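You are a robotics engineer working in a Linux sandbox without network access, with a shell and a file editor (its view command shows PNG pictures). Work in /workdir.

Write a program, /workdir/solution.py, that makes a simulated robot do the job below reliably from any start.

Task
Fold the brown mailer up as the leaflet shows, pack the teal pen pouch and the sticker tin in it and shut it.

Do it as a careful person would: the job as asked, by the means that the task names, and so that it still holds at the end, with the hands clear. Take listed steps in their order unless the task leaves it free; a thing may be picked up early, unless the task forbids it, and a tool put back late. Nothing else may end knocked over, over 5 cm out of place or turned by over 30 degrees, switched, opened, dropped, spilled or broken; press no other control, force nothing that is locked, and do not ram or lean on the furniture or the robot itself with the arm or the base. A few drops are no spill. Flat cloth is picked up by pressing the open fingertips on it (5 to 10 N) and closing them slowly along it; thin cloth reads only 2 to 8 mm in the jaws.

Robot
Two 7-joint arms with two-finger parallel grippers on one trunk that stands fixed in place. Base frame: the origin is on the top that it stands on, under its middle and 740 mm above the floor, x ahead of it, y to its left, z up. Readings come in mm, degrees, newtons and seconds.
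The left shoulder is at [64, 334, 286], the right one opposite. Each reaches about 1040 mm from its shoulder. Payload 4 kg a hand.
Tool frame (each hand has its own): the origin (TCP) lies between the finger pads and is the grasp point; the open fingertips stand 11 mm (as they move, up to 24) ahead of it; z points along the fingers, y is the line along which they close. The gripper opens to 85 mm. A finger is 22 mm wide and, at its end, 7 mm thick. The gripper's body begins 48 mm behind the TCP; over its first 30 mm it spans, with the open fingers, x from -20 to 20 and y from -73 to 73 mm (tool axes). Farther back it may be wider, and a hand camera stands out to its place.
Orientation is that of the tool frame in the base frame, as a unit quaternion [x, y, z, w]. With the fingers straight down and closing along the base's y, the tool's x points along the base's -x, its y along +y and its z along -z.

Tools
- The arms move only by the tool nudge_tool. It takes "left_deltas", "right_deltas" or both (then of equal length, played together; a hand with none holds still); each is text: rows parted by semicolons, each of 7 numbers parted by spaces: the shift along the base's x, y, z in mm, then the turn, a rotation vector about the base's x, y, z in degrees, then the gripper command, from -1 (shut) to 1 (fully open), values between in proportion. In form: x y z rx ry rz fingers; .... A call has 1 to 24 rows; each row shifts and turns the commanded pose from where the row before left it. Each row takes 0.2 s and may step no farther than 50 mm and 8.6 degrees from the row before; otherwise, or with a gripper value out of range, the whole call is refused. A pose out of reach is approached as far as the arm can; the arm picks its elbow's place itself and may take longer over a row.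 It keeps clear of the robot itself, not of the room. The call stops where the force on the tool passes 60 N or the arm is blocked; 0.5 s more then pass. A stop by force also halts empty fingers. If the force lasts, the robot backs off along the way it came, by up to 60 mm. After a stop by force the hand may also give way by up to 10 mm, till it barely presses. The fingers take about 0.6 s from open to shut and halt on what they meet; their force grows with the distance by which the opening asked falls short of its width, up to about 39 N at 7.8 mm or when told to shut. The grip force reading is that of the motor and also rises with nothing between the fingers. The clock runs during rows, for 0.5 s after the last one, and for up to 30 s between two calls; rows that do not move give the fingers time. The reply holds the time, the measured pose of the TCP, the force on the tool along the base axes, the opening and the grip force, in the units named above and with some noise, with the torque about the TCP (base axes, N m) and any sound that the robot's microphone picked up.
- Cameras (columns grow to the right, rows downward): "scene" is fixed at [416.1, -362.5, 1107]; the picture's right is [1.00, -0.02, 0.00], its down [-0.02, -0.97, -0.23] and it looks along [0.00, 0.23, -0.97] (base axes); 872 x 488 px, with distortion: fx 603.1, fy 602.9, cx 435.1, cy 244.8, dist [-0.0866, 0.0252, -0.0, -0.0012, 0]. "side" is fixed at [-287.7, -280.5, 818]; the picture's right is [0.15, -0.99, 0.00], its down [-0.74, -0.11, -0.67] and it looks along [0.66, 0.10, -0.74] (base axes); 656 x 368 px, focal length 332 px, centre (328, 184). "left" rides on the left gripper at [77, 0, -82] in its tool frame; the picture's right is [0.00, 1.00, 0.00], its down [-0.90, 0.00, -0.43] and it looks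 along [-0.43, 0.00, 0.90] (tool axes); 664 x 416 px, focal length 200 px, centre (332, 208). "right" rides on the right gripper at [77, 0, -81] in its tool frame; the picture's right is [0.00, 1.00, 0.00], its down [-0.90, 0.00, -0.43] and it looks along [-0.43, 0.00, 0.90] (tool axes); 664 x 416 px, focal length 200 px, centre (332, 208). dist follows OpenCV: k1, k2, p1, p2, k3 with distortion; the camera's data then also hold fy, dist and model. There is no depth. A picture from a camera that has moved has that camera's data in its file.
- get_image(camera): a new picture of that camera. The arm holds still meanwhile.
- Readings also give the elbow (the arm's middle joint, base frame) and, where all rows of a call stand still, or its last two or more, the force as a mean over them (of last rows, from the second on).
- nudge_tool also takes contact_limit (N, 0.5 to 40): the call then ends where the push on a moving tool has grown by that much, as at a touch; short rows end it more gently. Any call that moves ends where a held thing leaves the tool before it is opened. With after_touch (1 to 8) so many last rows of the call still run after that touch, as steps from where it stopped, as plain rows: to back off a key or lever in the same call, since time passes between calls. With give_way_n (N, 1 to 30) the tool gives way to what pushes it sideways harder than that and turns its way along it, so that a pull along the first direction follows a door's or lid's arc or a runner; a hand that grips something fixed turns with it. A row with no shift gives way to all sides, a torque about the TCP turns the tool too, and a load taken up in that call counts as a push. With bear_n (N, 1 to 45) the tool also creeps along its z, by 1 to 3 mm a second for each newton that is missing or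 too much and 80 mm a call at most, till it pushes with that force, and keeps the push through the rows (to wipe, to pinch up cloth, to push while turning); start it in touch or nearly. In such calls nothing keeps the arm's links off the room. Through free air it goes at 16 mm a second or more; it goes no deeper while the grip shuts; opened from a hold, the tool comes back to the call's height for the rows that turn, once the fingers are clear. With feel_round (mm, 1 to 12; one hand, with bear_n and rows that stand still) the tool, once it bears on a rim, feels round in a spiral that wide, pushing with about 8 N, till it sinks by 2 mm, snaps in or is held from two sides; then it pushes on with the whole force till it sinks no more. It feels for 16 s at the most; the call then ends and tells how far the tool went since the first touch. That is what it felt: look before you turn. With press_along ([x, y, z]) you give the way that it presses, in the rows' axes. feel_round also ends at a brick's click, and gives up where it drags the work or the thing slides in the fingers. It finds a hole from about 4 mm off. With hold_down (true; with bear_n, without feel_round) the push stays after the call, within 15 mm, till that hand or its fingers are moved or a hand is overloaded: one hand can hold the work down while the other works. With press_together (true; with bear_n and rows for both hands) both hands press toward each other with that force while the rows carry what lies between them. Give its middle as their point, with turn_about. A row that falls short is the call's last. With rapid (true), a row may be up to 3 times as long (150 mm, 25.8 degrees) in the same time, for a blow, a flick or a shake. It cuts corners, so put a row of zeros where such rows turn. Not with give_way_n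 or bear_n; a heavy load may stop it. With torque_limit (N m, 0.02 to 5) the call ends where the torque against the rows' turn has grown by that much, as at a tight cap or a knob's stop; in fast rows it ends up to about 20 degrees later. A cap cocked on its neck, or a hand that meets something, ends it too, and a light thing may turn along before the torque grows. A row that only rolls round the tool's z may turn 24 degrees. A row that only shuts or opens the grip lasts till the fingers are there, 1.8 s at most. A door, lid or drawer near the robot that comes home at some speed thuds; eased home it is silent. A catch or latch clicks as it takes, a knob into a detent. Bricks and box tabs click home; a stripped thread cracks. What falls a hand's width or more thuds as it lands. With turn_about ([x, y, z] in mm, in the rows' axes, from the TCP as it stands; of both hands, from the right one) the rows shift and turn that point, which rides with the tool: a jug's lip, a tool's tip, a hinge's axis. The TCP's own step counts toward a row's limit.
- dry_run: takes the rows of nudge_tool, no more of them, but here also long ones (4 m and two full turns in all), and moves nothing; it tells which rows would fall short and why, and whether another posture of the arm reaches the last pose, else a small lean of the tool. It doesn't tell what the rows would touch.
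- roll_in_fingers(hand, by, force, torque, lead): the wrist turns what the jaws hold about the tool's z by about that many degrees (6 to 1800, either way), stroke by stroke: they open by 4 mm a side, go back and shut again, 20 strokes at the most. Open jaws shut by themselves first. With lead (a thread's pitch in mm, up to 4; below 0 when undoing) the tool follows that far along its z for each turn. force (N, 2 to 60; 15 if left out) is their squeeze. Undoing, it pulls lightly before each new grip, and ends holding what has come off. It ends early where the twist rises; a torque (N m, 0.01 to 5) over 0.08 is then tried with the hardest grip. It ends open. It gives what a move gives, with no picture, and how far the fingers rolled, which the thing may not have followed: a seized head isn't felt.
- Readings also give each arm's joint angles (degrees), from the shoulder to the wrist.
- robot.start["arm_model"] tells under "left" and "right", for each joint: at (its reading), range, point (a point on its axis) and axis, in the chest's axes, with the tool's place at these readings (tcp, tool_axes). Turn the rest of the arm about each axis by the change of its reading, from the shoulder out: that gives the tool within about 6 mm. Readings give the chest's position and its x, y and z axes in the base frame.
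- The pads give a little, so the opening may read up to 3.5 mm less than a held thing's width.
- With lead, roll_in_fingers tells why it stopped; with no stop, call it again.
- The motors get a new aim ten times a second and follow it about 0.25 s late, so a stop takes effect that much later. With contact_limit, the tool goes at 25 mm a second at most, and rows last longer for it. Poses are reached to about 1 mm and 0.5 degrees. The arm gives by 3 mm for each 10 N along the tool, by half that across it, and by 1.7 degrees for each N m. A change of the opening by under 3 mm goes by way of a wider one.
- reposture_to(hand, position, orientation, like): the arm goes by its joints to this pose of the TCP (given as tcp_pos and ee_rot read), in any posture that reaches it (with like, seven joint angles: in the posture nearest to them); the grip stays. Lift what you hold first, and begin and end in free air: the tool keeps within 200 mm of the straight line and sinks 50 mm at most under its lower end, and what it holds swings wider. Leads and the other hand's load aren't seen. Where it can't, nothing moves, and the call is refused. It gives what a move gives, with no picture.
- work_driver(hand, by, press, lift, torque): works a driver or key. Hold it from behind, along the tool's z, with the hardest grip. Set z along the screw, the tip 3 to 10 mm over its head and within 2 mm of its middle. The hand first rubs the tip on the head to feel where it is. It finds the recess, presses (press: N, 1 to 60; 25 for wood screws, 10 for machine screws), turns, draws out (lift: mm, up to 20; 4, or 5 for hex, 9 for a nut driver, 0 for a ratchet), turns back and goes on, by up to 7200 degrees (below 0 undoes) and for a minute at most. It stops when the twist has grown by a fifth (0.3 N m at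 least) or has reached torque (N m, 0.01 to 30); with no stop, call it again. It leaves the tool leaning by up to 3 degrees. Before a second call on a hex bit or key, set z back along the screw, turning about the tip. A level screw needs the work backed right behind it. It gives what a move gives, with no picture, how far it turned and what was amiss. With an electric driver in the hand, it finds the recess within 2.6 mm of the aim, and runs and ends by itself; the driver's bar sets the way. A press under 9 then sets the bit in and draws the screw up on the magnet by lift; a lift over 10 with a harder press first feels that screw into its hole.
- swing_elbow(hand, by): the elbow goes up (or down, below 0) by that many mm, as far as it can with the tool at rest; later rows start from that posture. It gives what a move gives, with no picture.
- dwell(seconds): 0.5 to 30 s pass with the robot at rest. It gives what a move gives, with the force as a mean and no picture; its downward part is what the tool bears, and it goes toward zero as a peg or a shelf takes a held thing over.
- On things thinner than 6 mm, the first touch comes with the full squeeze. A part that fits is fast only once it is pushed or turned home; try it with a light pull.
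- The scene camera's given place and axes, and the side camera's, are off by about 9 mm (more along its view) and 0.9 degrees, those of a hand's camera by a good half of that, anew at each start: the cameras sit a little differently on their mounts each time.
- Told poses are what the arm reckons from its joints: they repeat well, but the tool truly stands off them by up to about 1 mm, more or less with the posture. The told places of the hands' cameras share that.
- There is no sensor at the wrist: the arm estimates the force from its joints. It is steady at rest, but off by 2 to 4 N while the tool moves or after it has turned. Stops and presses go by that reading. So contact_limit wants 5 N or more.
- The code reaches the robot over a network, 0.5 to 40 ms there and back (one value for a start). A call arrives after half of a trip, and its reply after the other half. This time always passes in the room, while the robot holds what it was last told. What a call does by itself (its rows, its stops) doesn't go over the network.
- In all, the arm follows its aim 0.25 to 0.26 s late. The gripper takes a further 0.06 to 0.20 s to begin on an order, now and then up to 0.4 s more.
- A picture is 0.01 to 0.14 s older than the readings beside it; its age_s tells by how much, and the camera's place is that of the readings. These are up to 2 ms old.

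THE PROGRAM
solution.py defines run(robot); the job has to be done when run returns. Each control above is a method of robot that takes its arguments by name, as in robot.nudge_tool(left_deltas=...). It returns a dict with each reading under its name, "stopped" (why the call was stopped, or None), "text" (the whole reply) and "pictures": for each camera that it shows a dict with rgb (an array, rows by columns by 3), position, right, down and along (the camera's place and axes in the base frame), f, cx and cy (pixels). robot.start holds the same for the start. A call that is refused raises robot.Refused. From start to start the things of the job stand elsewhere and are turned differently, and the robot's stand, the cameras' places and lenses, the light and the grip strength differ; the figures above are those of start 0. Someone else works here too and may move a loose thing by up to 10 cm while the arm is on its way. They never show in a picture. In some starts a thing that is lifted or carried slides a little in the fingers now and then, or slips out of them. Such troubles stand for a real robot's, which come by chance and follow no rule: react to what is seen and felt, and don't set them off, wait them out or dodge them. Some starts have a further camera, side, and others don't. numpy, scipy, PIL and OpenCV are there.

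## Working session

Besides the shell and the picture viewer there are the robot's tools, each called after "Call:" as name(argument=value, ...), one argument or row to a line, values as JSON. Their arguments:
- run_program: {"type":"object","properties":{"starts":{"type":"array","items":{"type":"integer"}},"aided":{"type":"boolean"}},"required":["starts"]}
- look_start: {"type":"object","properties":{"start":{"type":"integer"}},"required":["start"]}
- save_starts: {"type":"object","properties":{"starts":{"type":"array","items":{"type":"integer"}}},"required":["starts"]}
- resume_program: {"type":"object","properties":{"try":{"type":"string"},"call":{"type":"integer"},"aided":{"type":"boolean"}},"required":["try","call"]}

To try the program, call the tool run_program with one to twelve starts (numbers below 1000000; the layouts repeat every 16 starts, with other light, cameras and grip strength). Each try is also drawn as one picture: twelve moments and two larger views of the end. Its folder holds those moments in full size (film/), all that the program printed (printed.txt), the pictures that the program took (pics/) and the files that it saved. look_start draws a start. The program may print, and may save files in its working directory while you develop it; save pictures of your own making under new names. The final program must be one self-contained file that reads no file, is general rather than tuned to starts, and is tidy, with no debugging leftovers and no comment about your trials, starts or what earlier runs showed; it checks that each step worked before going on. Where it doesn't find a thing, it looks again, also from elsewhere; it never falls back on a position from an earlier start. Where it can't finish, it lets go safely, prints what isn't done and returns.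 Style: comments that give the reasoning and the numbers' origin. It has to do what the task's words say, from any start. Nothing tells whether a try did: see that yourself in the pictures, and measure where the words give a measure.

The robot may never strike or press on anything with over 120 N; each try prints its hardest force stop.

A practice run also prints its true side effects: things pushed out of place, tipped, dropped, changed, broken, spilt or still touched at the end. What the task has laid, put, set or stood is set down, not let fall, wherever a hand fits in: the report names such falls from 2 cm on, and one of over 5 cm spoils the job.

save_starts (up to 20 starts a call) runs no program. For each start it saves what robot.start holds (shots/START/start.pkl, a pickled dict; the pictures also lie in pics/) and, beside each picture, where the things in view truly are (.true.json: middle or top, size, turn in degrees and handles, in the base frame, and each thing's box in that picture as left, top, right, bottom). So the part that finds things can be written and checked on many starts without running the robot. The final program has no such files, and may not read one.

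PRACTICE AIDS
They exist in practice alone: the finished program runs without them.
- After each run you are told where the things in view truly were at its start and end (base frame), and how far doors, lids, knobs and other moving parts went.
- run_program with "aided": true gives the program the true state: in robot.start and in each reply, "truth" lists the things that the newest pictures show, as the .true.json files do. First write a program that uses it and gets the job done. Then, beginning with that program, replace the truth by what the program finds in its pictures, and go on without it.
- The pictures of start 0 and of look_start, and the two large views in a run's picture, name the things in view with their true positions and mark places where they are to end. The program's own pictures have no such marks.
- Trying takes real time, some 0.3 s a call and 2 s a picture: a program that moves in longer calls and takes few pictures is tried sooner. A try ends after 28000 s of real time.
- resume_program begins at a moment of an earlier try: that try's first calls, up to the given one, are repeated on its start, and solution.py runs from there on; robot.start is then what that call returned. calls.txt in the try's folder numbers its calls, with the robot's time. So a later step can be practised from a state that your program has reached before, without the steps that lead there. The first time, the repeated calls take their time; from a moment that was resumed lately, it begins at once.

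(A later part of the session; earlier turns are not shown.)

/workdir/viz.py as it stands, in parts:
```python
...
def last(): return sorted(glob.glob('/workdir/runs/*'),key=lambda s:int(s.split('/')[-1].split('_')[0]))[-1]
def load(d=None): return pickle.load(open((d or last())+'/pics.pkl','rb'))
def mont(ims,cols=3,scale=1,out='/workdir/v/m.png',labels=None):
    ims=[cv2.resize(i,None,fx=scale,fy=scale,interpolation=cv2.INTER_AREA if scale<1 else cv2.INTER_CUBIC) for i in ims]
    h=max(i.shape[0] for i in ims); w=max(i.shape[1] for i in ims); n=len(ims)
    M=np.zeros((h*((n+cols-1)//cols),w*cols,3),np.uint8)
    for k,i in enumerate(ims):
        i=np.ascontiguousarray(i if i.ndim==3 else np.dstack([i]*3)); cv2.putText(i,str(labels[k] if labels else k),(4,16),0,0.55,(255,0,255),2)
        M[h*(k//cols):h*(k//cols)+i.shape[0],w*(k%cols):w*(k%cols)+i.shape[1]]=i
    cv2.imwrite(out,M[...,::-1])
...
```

```bash
cd /workdir && python3 - <<'E'
import ast
src=open('steps.py').read(); t=ast.parse(src); last={}
for n in t.body:
    if isinstance(n,ast.FunctionDef): last[n.name]=n
    else: print(ast.get_source_segment(src,n))
for n in last.values(): print(ast.get_source_segment(src,n))
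E
ls runs; ls runs/024_start4; ls shots/4/pics
```

```text
from dev import *
own=lambda s:-90+s*90
cat=lambda L:{h:sum([l[h] for l in L],[]) for h in H}
def home(b):
    for s,h in HS.items(): goto(b,h,V(380,s*200,200),frame(-Z,x=V(1,s,0)))
def drag(b,c=(330,10),yaw=97):
    b.fine(); f=lambda z:{h:[b.P(s*120,-30,z,cam=-90+s*45,lv=-8)] for s,h in HS.items()}
    b.move(**f(20)); b.move(**f(0),step=5)
    b.setbox(c,yaw); b.move(**f(0),step=100,astep=1); b.st('drag','left','right'); b.move(**f(90))
def back_ear(b,s):
    A,B=HS[s],HS[-s]; P=b.P
    k=dict(lv=-8,off=(-11,0,0),cam=own(s)); r=48; kb=dict(lv=-10,cam=own(-s))
    b.move(**{A:[P(s*152,80,80,**k)],B:[P(-s*60,80,80,**kb)]})
    b.press(B,P(-s*60,80,4,**kb),9)
    b.go(A,P(s*152,82,12,**k),P(s*152,82,0,**k)); b.go(A,P(s*(95+r),82,0,**k),step=3); b.st('push',A)
    b.go(A,*[P(s*(95+r*cd(a)+3*sd(a)),82,r*sd(a),**k) for a in range(6,61,6)],P(s*108,82,38,**k),P(s*94.5,82,33,**k)); b.st('up',A)
    b.go(A,P(s*105,82,40,**k),P(s*110,82,80,**k)); b.up(B,80); b.st('rel')
def front_wall(b,s=1):
    A,B=HS[s],HS[-s]; P=b.P
    b.go(A,P(s*150,-60,90),P(s*30,-140,90))
    b.go(B,P(-s*10,40,90,lv=5,w=85)); b.press(B,P(-s*10,40,3,lv=5,w=85),9)
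    k=dict(off=(-11,0,0)); r=58; u=s*26
    b.go(A,P(u,-124,12,**k),P(u,-124,-1,**k)); b.go(A,P(u,-56.6-r,-1.5,**k),step=3); b.st('push',A,B)
    b.go(A,*[P(u,-56.6-r*cd(a)-3*sd(a),-1.5+r*sd(a),lv=-a*0.5,**k) for a in range(5,51,5)],P(u,-85,42,lv=-25,**k),P(u,-68,45,lv=-25,**k),step=8); b.st('arc',A)
    b.go(A,*[P(u,-56.6-50*cd(a)-1.5*sd(a),1.5+50*sd(a)-1.5*cd(a),lv=-25,**k) for a in (90,100,110,120,130,140,145,150,155)],step=8); b.st('over',A)
    b.dwell(30); b.st('held',A)
    b.go(A,P(u,-50,55,lv=-25,**k),P(u,-90,70,lv=-25,**k),step=15); b.st('rel')
    b.up(B,90); b.go(A,P(s*120,-100,100))
def front_ears(b):
    P=b.P; f=lambda *L:{h:[P(s*u,v,z,cam=own(s)) for u,v,z in L] for s,h in HS.items()}
    for s,h in HS.items():
        B=HS[-s]; kb=dict(lu=-s*5,cam=own(-s),w=60); Q=lambda u,v,z:P(s*u,v,z,cam=own(s))
        b.move(**{h:[Q(130,-85,100)],B:[P(-s*50,0,90,**kb)]}); b.press(B,P(-s*50,0,4,**kb),6)
        b.go(h,Q(130,-85,30)); b.go(h,Q(130,-55,30),Q(122,-35,30),Q(105.5,-27,30),step=10); b.st('ear',h)
        b.go(h,Q(120,-27,30),Q(120,-27,100)); b.up(B,90); b.st('rel')
def back_wall(b,s=-1):
    A,B=HS[s],HS[-s]; G=lambda *a,**kw:ear_grip(b,*a,cam=-90,**kw)
    k=dict(e=22,h=28); k2=dict(e=25,h=22); k3=dict(e=27,h=24)
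    b.go(A,G(s,0,0,50,back=90,**k)); b.go(A,G(s,0,0,50,**k)); b.go(A,G(s,0,0,0,**k)); b.st('pinch',A)
    b.c[0]=345; b.go(A,G(s,0,0,0,**k),step=10); b.st('fwd')
    b.go(A,*[G(s,a,a,0,**k) for a in range(5,31,5)]); b.st('30',A)
    b.go(B,G(-s,30,0,50,back=80,**k2),G(-s,30,0,50,**k2)); b.go(B,G(-s,30,0,0,**k2)); b.st('pinch',B)
    b.go(A,G(s,30,30,40,**k)); b.go(A,G(s,30,30,40,back=60,**k))
    b.go(B,*[G(-s,a,a-30,0,**k2) for a in range(35,61,5)]); b.st('60',B)
    b.go(A,G(s,60,0,40,back=60,**k3),G(s,60,0,40,**k3)); b.go(A,G(s,60,0,0,**k3)); b.st('pinch',A)
    b.go(B,G(-s,60,30,40,**k2)); b.go(B,G(-s,60,30,40,back=80,**k2),b.P(-s*170,-40,130,cam=own(-s)))
    b.go(A,*[G(s,a,a-60,0,**k3) for a in range(65,91,5)]); b.st('90',A)
    b.go(A,G(s,90,30,0,dz=-5,**k3)); b.st('hold',A)
def back_ear2(b,s):
    A,B=HS[s],HS[-s]; P=b.P
    k=dict(lv=-8,cam=own(s)); kb=dict(lv=-10,cam=own(-s))
    b.move(**{A:[P(s*152,80,90,**k)],B:[P(-s*70,80,90,**kb)]})
    b.press(B,P(-s*70,80,4,**kb),7)
    b.go(A,P(s*152,82,22,**k)); b.go(A,P(s*125,82,22,**k),P(s*105,82,28,**k),P(s*80,82,28,**k),P(s*55,82,22,**k),P(s*50,82,12.5,**k),step=10); b.st('over',A)
    b.go(A,P(s*50,82,90,**k)); b.up(B,85); b.st('rel')
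def twist_front(b,E=150):
    def f(e,z,w,r=38): return {h:[b.P(s*(95+r*cd(e)),-56.6+r*sd(e),z,cam=np.degrees(np.arctan2(-sd(e),-s*cd(e))),w=3)[:2]+(w/42.5-1,)] for s,h in HS.items()}
    cat=lambda L:{h:sum([l[h] for l in L],[]) for h in H}
    b.move(**cat([f(90,110,50),f(0,110,50)])); b.move(**f(0,35,50)); b.move(**f(0,35,0)); b.st('pinch',*H)
    for e0,e1 in ((0,90),(90,E)):
        b.move(**cat([f(e,35,0) for e in np.arange(e0+7.5,e1+1,7.5)])); b.st('tw',*H)
    b.dwell(30)
    b.move(**cat([f(e,35,0) for e in np.arange(E,89,-7.5)])); b.move(**f(90,35,25)); b.move(**f(90,110,25)); b.st('rel')
def ear_grip(b,s,a,lean,w,cam=90,e=33,h=33,back=0,dz=0):
    p,R,g=b.P(s*95,56.6+h*cd(a)-e*sd(a),1.5+h*sd(a)+e*cd(a)+dz,lv=-lean,cam=cam,w=3); return (p-back*R[:,2],R,w/42.5-1)
def side1(b,s):
    A=HS[s]; P=b.P; k=dict(cam=own(s),lv=-8,off=(-11,0,0)); r=127.5; v=0
    b.go(A,P(s*238,v,100,**k),P(s*238,v,12,**k),P(s*238,v,0,**k)); b.go(A,P(s*(98.3+r),v,0,**k),step=3); b.st('push',A)
    b.go(A,*[P(s*(98.3+(r-a*.25)*cd(a)),v,(r-a*.25)*sd(a),**k) for a in range(3,31,3)])
    b.go(A,*[P(s*(98.3+(r-a*.25-(a-30)*.2)*cd(a)),v,(r-a*.25-(a-30)*.2)*sd(a),**k) for a in range(35,91,5)]); b.st('90',A)
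    b.go(A,P(s*200,v,95,**k),P(s*220,v,110,**k),step=20); b.st('rel')
def side2(b,s,lean=15):
    A=HS[s]
    def Q(u1,w,z,l=lean): return b.P(s*u1,-5,z,w=w,lu=s*l,lv=-8,off=(0,s*w/2,0))
    b.go(A,Q(222,50,110),Q(222,50,52)); b.go(A,Q(205,50,56),Q(180,50,75),Q(150,50,84),Q(120,50,86),Q(80,50,80),Q(56,50,72),step=10); b.st('sweep')
    b.go(A,Q(55,50,50),step=6); b.go(A,Q(53,48,32,0),step=5,astep=3); b.st('down')
    b.go(A,*[Q(u,101-u,max(12,32-(u-53)*.9),0) for u in range(58,91,4)],Q(90,10,12,0)[:2]+(-1,)); b.st('shut',A)
    b.go(A,Q(90,10,12,0)[:2]+(8/42.5-1,)); b.st('ease')
    b.go(A,Q(77,36,12,0)); b.go(A,Q(77,36,78,0)); b.st('rel')
    b.go(A,b.P(s*93,-5,78,lv=-8)); b.go(A,b.P(s*93,-5,58,lv=-8),step=3); b.st('seat',A); b.up(A,30); b.st('rel')
def chain(o,t,i,r):
    d=lambda a:V(cd(a),sd(a))
    return V(98.3,1.5)+63*d(o)+6.8*d(o+t)+r*d(o+t+i)+1.5*d(o+t+i-90)
def side1b(b,s):
    A=HS[s]; P=b.P; k=dict(cam=own(s),lv=-8); v=0
    def at(o,t,i):
        a=o+t+i; u,z=chain(o,t,i,62)-V(0,24) if a<90 else chain(o,t,i,38)
        return P(s*(u+11),v,z,**k) if a<=180 else P(s*(u-11),v,z,**k)
    b.go(A,P(s*95,v,110,**k),P(s*225,v,110,**k),P(s*225,v,45,**k))
    b.go(A,at(12,38,3),at(25,39,4),at(40,40,5),at(55,41,6),at(70,42,8),at(82,44,9),at(92,45,10),step=10); b.st('up',A)
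    b.go(A,at(92,50,22),at(92,55,33),P(s*42,v,66,**k),step=8); b.st('flat',A)
    b.go(A,at(92,60,45),at(92,66,54),at(92,72,63),step=6); b.st('135',A)
    b.go(A,at(90,80,75),step=6); b.st('155',A); b.pic(A)
    b.go(A,at(92,72,63),P(s*42,v,68,**k),P(s*100,v,100,**k),P(s*170,v,100,**k),step=20); b.st('rel')
def click(b,s,v=-5,z=12):
    A=HS[s]
    def Q(w,z): return b.P(s*95,v,z,w=9,lv=-8)[:2]+(w/42.5-1,)
    b.go(A,Q(36,z)); b.st('low',A); b.go(A,Q(0,z)); b.st('shut',A)
def letgo(b,s):
    B=HS[s]; p,R=b.pose(B); b.go(B,(p,R,-.4)); b.go(B,(p-70*R[:,2],R,-.4)); b.st('free')
def hold_side(b,s,v=-5,lv=-8):
    A=HS[s]; Q=lambda w,z:b.P(s*95,v,z,w=9,lv=lv)[:2]+(w/42.5-1,)
    b.go(A,Q(40,90),Q(40,30)); b.go(A,Q(0,30)); b.go(A,Q(0,26)); b.st('hold',A)
def lidpt(L,s,t): return 60-s*sd(L)-t*cd(L),64.4+s*cd(L)-t*sd(L)
def tuck1(b,s=1):
    A=HS[s]
    def Q(L,T,w,r=24):
        v,z=lidpt(L,108.8+r*cd(T),r*sd(T)); return b.P(s*35,v,z,cam=own(s),lv=-(L+T),w=3)[:2]+(w/42.5-1,)
    b.go(A,b.P(s*60,-30,270,cam=own(s)),Q(-4,0,70,90),Q(-4,0,70)); b.go(A,Q(-4,0,0)); b.st('pinch',A)
    b.go(A,*[Q(-4-T*.2,T,0) for T in range(5,86,5)]); b.st('T',A)
    b.go(A,*[Q(-21+(85-T)*.4,T,0) for T in range(80,44,-5)]); b.go(A,Q(-5,45,30)); b.go(A,Q(-5,45,30,90)); b.st('rel')
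def wings(b):
    def f(W,L,w,back=0,lam=10):
        out={}
        for s,h in HS.items():
            d=V(s*cd(W),-sd(W),0); R=b.B@rot(X,L)@frame(-cd(lam)*Z-sd(lam)*d,x=d); r=36
            out[h]=[(b.c+b.B@V(s*(87+r*cd(W)),*lidpt(L,72,r*sd(W)))-R[:,2]*(24+back),R,w/42.5-1)]
        return out
    cat=lambda L:{h:sum([l[h] for l in L],[]) for h in H}
    b.move(**{h:[b.P(s*190,-40,200,cam=own(s))] for s,h in HS.items()})
    b.move(**cat([f(10,-2,70,60),f(10,-2,70)])); b.move(**f(10,-2,0)); b.st('pinch',*H)
    b.move(**cat([f(W,-2,0) for W in range(18,99,5)])); lidst(b,'100')
    b.move(**cat([f(98-max(0,L-20)*.25,L,0) for L in range(3,49,5)])); lidst(b,'L48',*H)
    b.move(**f(91,48,22)); lidst(b,'open'); b.move(**cat([f(91,48,22,25),f(91,44,22,60)])); lidst(b,'rel')
def lidst(b,t,*hs):
    for c in H: b.pic(c); b.pics.pop()
    b.st(t,*hs)
def straddle(b,s,L,sf,tf,sr,tr,u=25):
    "front tip at lid coords (sf,tf), rear tip (sr,tr)"
    f,r=V(*lidpt(L,sf,tf)),V(*lidpt(L,sr,tr)); m=(f+r)/2; d=r-f
    return b.P(s*u,*m,cam=own(s),lv=-np.degrees(np.arctan2(d[1],d[0])),w=np.linalg.norm(d))
def tuck2(b,s=1,L=36):
    A,B=HS[s],HS[-s]; S=lambda *a:straddle(b,s,*a)
    b.move(**{h:[b.P(k*190,-120,200,cam=own(k))] for k,h in HS.items()})
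    b.go(A,S(L-5,200,42,186,-8),S(L-3,170,42,156,-8)); b.go(A,S(L,135,42,121,-3),step=8); lidst(b,'T60',A); b.go(A,S(L,109,42,95,-3),step=8); lidst(b,'T90',A)
    b.go(A,S(L,92,35,84,-2),step=5); lidst(b,'T115',A); b.go(A,S(L,82,24,78,-1.5),step=5); lidst(b,'T135',A); b.pic(A)
    b.go(A,*[S(l,82,24,74,-1.5) for l in range(L+4,69,4)]); lidst(b,'L68',A); b.pic(A)
    Q=lambda *a:onlid(b,-s,*a,u=50)
    b.go(B,b.P(-s*150,20,170,cam=own(-s)),Q(68,45,-60),Q(68,45,-10)); b.go(B,Q(68,45),step=4); b.st('on',B)
    p,R,=b.cmd[A]; b.go(A,(p-70*R[:,2],),step=8); lidst(b,'out')
    for l in (76,84,90,96): b.go(B,Q(l,45),step=3); lidst(b,l,B)
    b.up(B,50); b.dwell(3); lidst(b,'rel'); b.pics_()
def onlid(b,s,L,s_,t=-1.5,u=30): return b.P(s*u,*lidpt(L,s_,t),cam=own(s),lv=-8,off=(0,-s*7,0))
def handover(b,s=-1,L=48):
    B,A=HS[s],HS[-s]; Q=lambda *a:onlid(b,s,*a)
    letgo(b,s); b.go(B,b.P(s*150,-70,190,cam=-90,lv=-20),b.P(s*120,10,190,cam=own(s),lv=-8),b.P(s*30,5,190,cam=own(s),lv=-8),Q(L,75,-12)); b.go(B,Q(L+1,75),step=3); b.st('on',B)
    letgo(b,-s); b.go(A,b.P(-s*130,-140,130,cam=-90,lv=-40)); lidst(b,'out')
    b.go(B,*[Q(l,75) for l in range(L+4,73,4)],step=3); lidst(b,'72',B); b.dwell(30)
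    b.go(B,*[Q(l,75) for l in range(68,20,-6)]); b.up(B,40); lidst(b,'rel'); b.pic(A)
def wingpose(b,W,L,w,back=0,lam=10):
    out={}
    for s,h in HS.items():
        d=V(s*cd(W),-sd(W),0); R=b.B@rot(X,L)@frame(-cd(lam)*Z-sd(lam)*d,x=d); r=36
        out[h]=[(b.c+b.B@V(s*(87+r*cd(W)),*lidpt(L,72,r*sd(W)))-R[:,2]*(24+back),R,w/42.5-1)]
    return out
def tuck3(b,s=1,L=55):
    A,B=HS[s],HS[-s]; P=b.P
    b.go(B,P(-s*60,60,200,cam=-90),P(-s*40,80,200,cam=own(s)),P(-s*15,85,200,cam=90,w=80),P(-s*15,85,40,cam=90,w=80)); b.go(B,P(-s*15,73.5,40,cam=90,w=80),step=4); b.st('back',B)
    def S(L,T,r,lean,w):
        v,z=lidpt(L,108.8+r*cd(T)+1.5*sd(T),r*sd(T)-1.5*cd(T)); return P(s*10,v,z,cam=own(s),lv=-lean,w=w,off=(0,s*w/2,0))
    b.go(A,P(s*100,-120,220,cam=own(s)),S(L-15,20,42,25,50),S(L-3,28,42,25,50))
    b.go(A,*[S(L-3,T,42,25,50) for T in range(35,71,5)]); lidst(b,'T70',A)
    b.go(A,*[S(L-3,T,42-(T-70)*.25,25,50-(T-70)*.2) for T in range(75,116,5)]); lidst(b,'T115',A); b.pic(A)
    b.go(A,*[S(l,115,30,25+l-L+3,41) for l in range(L,70,3)]); lidst(b,'L68',A); b.pic(A)
    def Q(L,lean,w): return P(s*10,*lidpt(L,78,-1.5),cam=own(s),lv=-lean,w=w,off=(0,-s*w/2,0))
    b.go(A,*[Q(69+i,40-i*5,44+i*3) for i in range(8)]); lidst(b,'L76',A); b.pic(A)
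    for l in (83,90,94): b.go(A,Q(l,5,65),step=3); lidst(b,l,A)
    b.up(A,50); b.dwell(3); lidst(b,'rel'); b.go(B,P(-s*15,90,40,cam=90,w=80),P(-s*15,90,150,cam=90,w=80)); b.dwell(30); lidst(b,'30s'); b.pics_()
002_start0
004_start0
005_start4
006_start4
007_start0
008_start0
009_start0
010_start0
011_start0
012_start4
013_start4
014_start4
015_start4
016_start4
017_start4
018_start4
019_start4
020_start4
021_start4
022_start4
023_start4
024_start4
025_start4
026_start4
027_start4
028_start4
calls.txt
film
film.png
pics
pics.pkl
printed.txt
solution.py
000_left.json
000_left.png
000_left.true.json
000_right.json
000_right.png
000_right.true.json
000_scene.json
000_scene.png
000_scene.true.json
000_side.json
000_side.png
000_side.true.json
```

View /workdir/start0/pics/000_scene.png

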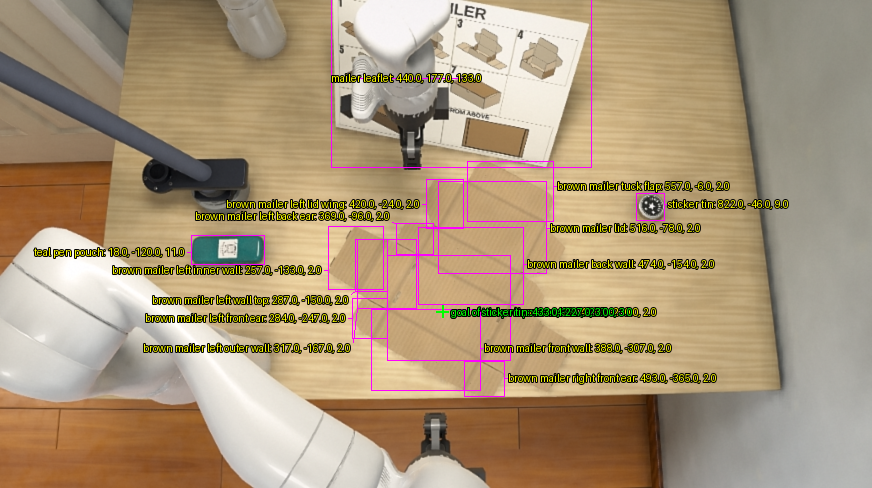

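```bash
cd /workdir && ls v && python3 - <<'E'
import pickle,viz
ims=[pickle.load(open(f'shots/{i}/start.pkl','rb'))['pictures']['scene']['rgb'] for i in range(16)]
viz.mont(ims,4,0.55)
E
cat shots/4/pics/000_scene.true.json | head -c 1800
```

```text
a.png
all0.png
all1.png
b.png
m.png
{"time_s": 0.0, "things": [{"name": "brown mailer", "centre": [227.0, -31.0, 2.0], "size": [196.0, 113.0, 3.0], "yaw": 73.0, "tilt": 0, "foot_top_z": [0.0, 3.0], "box": [415, 229, 529, 316]}, {"name": "teal pen pouch", "centre": [267.0, -419.0, 11.0], "size": [52.0, 135.0, 22.0], "yaw": 74.0, "tilt": 0, "foot_top_z": [0.0, 22.0], "box": [249, 252, 295, 323]}, {"name": "brown mailer inside", "top": [223.0, -30.0, 3.0], "size": [152.0, 86.0], "yaw": 73.0}, {"name": "sticker tin", "centre": [101.0, 224.0, 9.0], "size": [50.0, 50.0, 17.0], "yaw": -22.0, "tilt": 0, "foot_top_z": [0.0, 17.0], "box": [588, 198, 616, 224]}, {"name": "brown mailer right front ear", "centre": [345.0, 58.0, 2.0], "handles": [[347.0, 78.0, 2.0]], "moves": "turns", "axis": [0.96, -0.29, 0.0], "pivot": [340.0, 34.0, 2.0], "now": -0.0, "shut_open": [90.0, 0.0], "box": [502, 317, 536, 349]}, {"name": "brown mailer right wall top", "centre": [275.0, 127.0, 2.0], "moves": "turns", "axis": [0.96, -0.29, 0.0], "pivot": [274.0, 123.0, 2.0], "now": 0.0, "shut_open": [90.0, 0.0], "box": [545, 271, 563, 325]}, {"name": "brown mailer right inner wall", "centre": [285.0, 159.0, 2.0], "handles": [[292.0, 182.0, 2.0]], "moves": "turns", "axis": [0.96, -0.29, 0.0], "pivot": [276.0, 130.0, 2.0], "now": 0.0, "shut_open": [90.0, 0.0], "box": [548, 272, 592, 334]}, {"name": "brown mailer right outer wall", "centre": [265.0, 93.0, 2.0], "moves": "turns", "axis": [0.96, -0.29, 0.0], "pivot": [256.0, 63.0, 2.0], "now": -0.0, "shut_open": [90.0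, 0.0], "box": [512, 260, 561, 326]}, {"name": "brown mailer front wall", "centre": [311.0, -57.0, 2.0], "moves": "turns", "axis": [-0.29, -0.96, 0.0], "pivot": [281.0, -48.0, 2.0], "now": 0.0, "shut_open": [90.0, 0.0], "box": [407, 284, 511, 347]}, {"name": "brown mailer left front 
```

View /workdir/v/m.png

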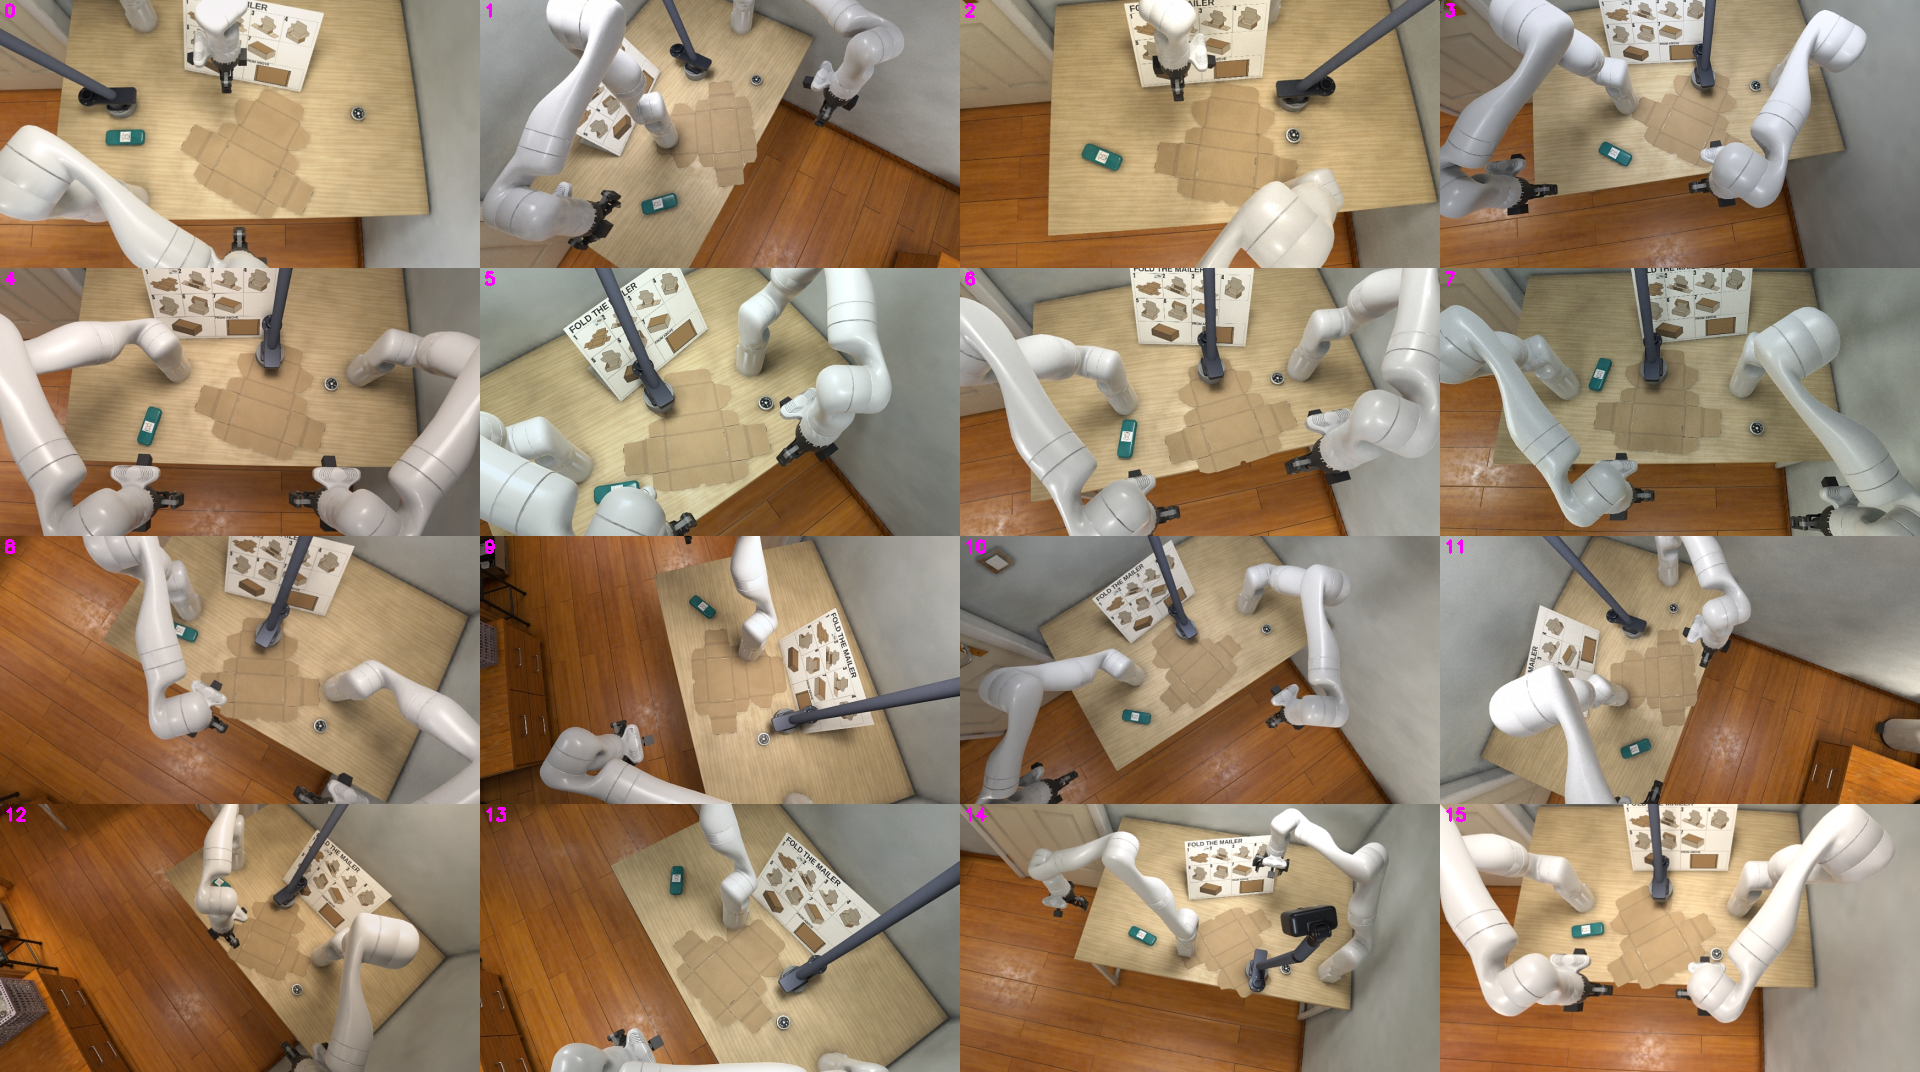

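```bash
cd /workdir && python3 - <<'E'
import pickle,viz,json,numpy as np,cv2,glob
best=[]
for f in glob.glob('shots/*/pics/*.true.json')+glob.glob('runs/*/pics/*.true.json'):
    for t in json.load(open(f))['things']:
        if 'leaflet' in t['name'] and 'box' in t:
            b=t['box']; best.append(((b[2]-b[0])*(b[3]-b[1]),f,b))
best.sort(reverse=True); print(best[:8])
for i in range(16):
    T={}
    for f in glob.glob(f'shots/{i}/pics/*.true.json'):
        for t in json.load(open(f))['things']: T[t['name']]=t
    s=pickle.load(open(f'shots/{i}/start.pkl','rb'))
    print(i,*[(n[-6:],[int(v) for v in T[n]['centre'][:2]],int(T[n]['yaw'])) for n in ('brown mailer','teal pen pouch','sticker tin','mailer leaflet') if n in T],'cam',np.round(s['pictures']['scene']['position']).astype(int))
E
ls runs/002_start0/pics | head -30
```

```text
[(136448, 'shots/16/pics/000_left.true.json', [336, 0, 664, 416]), (133120, 'shots/0/pics/000_left.true.json', [344, 0, 664, 416]), (119392, 'shots/2/pics/000_right.true.json', [0, 0, 287, 416]), (111438, 'shots/14/pics/000_right.true.json', [295, 114, 664, 416]), (108256, 'shots/18/pics/000_right.true.json', [0, 0, 272, 398]), (88011, 'shots/30/pics/000_right.true.json', [283, 119, 664, 350]), (46020, 'shots/0/pics/000_scene.true.json', [331, -10, 591, 167]), (45360, 'shots/2/pics/000_scene.true.json', [297, -9, 567, 159])]
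0 ('mailer', [431, -230], -29) (' pouch', [18, -120], 90) ('er tin', [822, -46], 119) ('eaflet', [440, 177], -12) cam [ 416 -362 1107]
1 ('mailer', [252, -183], 125) (' pouch', [182, -568], -44) ('er tin', [260, 86], 59) cam [ 437 -520 1055]
2 ('mailer', [248, 216], 168) (' pouch', [652, 155], -116) ('er tin', [17, 133], 137) ('eaflet', [304, -178], -180) cam [ 350  366 1057]
3 ('mailer', [206, -102], 56) (' pouch', [265, -399], -36) ('er tin', [62, 220], -25) cam [ 467 -190 1049]
4 ('mailer', [227, -31], 73) (' pouch', [267, -419], 74) ('er tin', [101, 224], -22) cam [ 352 -101 1040]
5 ('mailer', [215, 11], 65) (' pouch', [196, -263], 156) ('er tin', [214, 285], -171) cam [ 489 -106 1002]
6 ('mailer', [241, 21], 95) (' pouch', [196, -338], -106) ('er tin', [80, 234], -87) cam [ 500 -142  983]
7 ('mailer', [186, 14], 86) (' pouch', [8, -208], 74) ('er tin', [226, 372], -145) cam [ 474  110 1059]
8 ('mailer', [202, 75], 116) (' pouch', [155, -310], 9) ('er tin', [214, 342], -158) cam [ 323   74 1104]
9 ('mailer', [217, -244], 80) (' pouch', [206, -594], -146) ('er tin', [109, 46], -131) cam [ 274  -56 1052]
10 ('mailer', [220, -52], 100) (' pouch', [231, -424], -42) ('er tin', [217, 341], -146) cam [ 393 -158 1205]
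11 ('mailer', [254, -154], 115) (' pouch', [228, -517], -48) ('er tin', [145, 171], 133) cam [ 354 -306 1062]
12 ('mailer', [244, 123], 116) (' pouch', [200, -290], -169) ('er tin', [254, 371], -120) cam [ 467  249 1073]
13 ('mailer', [232, -146], 102) (' pouch', [177, -606], -32) ('er tin', [120, 110], 75) cam [ 325   -9 1066]
14 ('mailer', [138, 160], 129) (' pouch', [72, 545], 164) ('er tin', [37, -133], -142) ('eaflet', [454, 195], -73) cam [-431  190 1447]
15 ('mailer', [253, 16], 121) (' pouch', [186, -298], 10) ('er tin', [270, 236], 99) cam [ 447   92 1008]
000_left.json
000_left.png
000_right.json
000_right.png
000_scene.json
000_scene.png
000_side.json
000_side.png
003_right.json
003_right.png
004_scene.json
004_scene.png
005_side.json
005_side.png
006_left.json
006_left.png
```

```bash
cd /workdir && python3 - <<'E'
import pickle,viz,cv2,numpy as np
a=pickle.load(open('shots/14/start.pkl','rb'))['pictures']['right']['rgb']
b=pickle.load(open('shots/9/start.pkl','rb'))['pictures']['scene']['rgb'][110:390,520:740]
c=pickle.load(open('shots/4/start.pkl','rb'))['pictures']['scene']['rgb'][0:140,260:520]
viz.mont([cv2.resize(np.rot90(b).copy(),None,fx=3,fy=3,interpolation=cv2.INTER_CUBIC),cv2.resize(c,None,fx=3.2,fy=3.2,interpolation=cv2.INTER_CUBIC)],2,1)
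E
```

```text
(no output)
```

View /workdir/v/m.png

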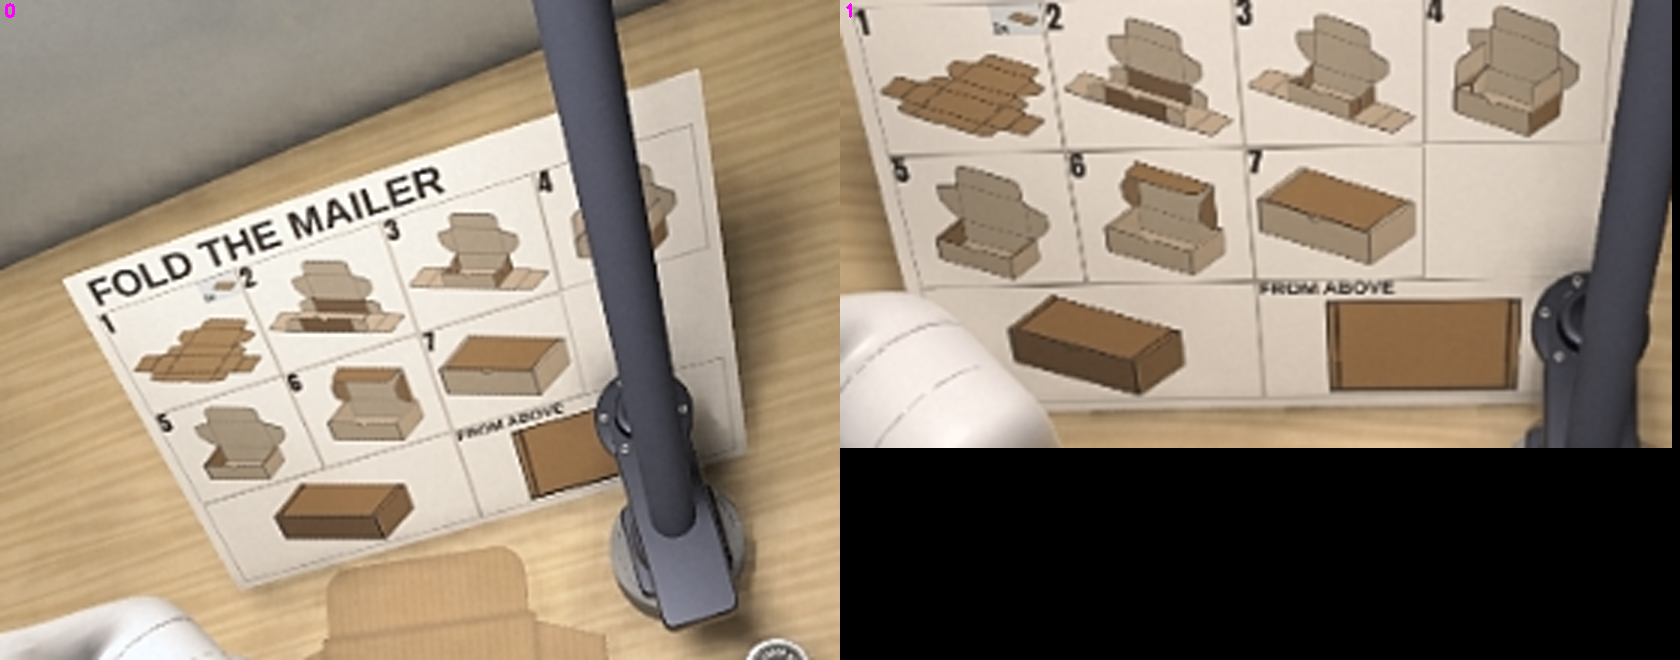

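```bash
cd /workdir && python3 - <<'E'
import pickle,viz,glob,os
for d in sorted(glob.glob('runs/*')):
    n=sorted(os.path.basename(f)[:-4] for f in glob.glob(d+'/pics/*.png')); n=[k for k in n if 'left' in k or 'right' in k]; print(d[5:8],len(n),' '.join(k[:5] for k in n[2:22]))
E
cat runs/024_start4/pics/000_left.json
```

```text
002 4 003_r 006_l
004 15 005_r 008_r 011_r 015_r 018_r 022_r 025_r 029_r 037_l 042_l 045_l 049_l 052_l
005 2 
006 8 012_l 016_l 019_l 023_l 026_l 030_l
007 12 059_l 062_l 065_l 069_l 072_l 075_l 079_l 082_l 085_l 088_l
008 8 032_r 049_r 056_r 064_r 072_r 080_r
009 4 018_r 061_r
010 1 
011 1 
012 9 006_l 014_l 025_l 038_r 043_l 059_l 060_r
013 14 006_l 013_l 024_l 038_r 042_l 059_l 066_l 070_l 081_r 084_r 091_l 092_r
014 9 006_l 013_l 035_l 053_l 074_l 093_l 094_r
015 5 085_l 101_l 102_r
016 3 107_r
017 8 115_l 116_r 126_l 127_r 133_l 134_r
018 6 124_l 126_l 129_l 134_l
019 7 148_l 151_l 153_l 155_l 160_l
020 3 173_r
021 9 006_l 013_l 052_l 070_l 083_l 103_l 120_l
022 6 132_l 149_r 158_l 159_r
023 1 
024 5 177_l 189_l 198_l
025 32 198_r 200_l 201_r 203_l 204_r 206_l 207_r 209_l 214_l 215_r 217_l 218_r 219_l 221_l 222_r 223_l 228_l 229_r 231_l 232_r
026 35 212_r 214_l 215_r 220_l 221_r 222_l 224_l 229_l 230_r 232_l 233_r 235_l 236_r 238_l 239_r 240_l 242_l 243_r 244_l 248_l
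027 34 211_r 213_l 214_r 216_l 217_r 219_l 225_l 226_r 228_l 229_r 231_l 232_r 234_l 235_r 236_l 238_l 239_r 240_l 244_l 245_r
028 24 237_r 239_l 240_r 241_l 244_l 245_r 246_l 248_l 249_r 250_l 252_l 253_r 255_l 256_r 258_l 259_r 262_l 263_r 267_l 268_rcat: runs/024_start4/pics/000_left.json: No such file or directory
```

```bash
cd /workdir && python3 - <<'E'
import viz,cv2
L=['021_start4/pics/006_left','021_start4/pics/013_left','021_start4/pics/052_left','021_start4/pics/070_left','021_start4/pics/083_left','021_start4/pics/103_left','022_start4/pics/132_left','024_start4/pics/177_left','028_start4/pics/267_left']
viz.mont([cv2.imread('runs/'+f+'.png')[...,::-1] for f in L],3,0.95)
E
```

```text
(no output)
```

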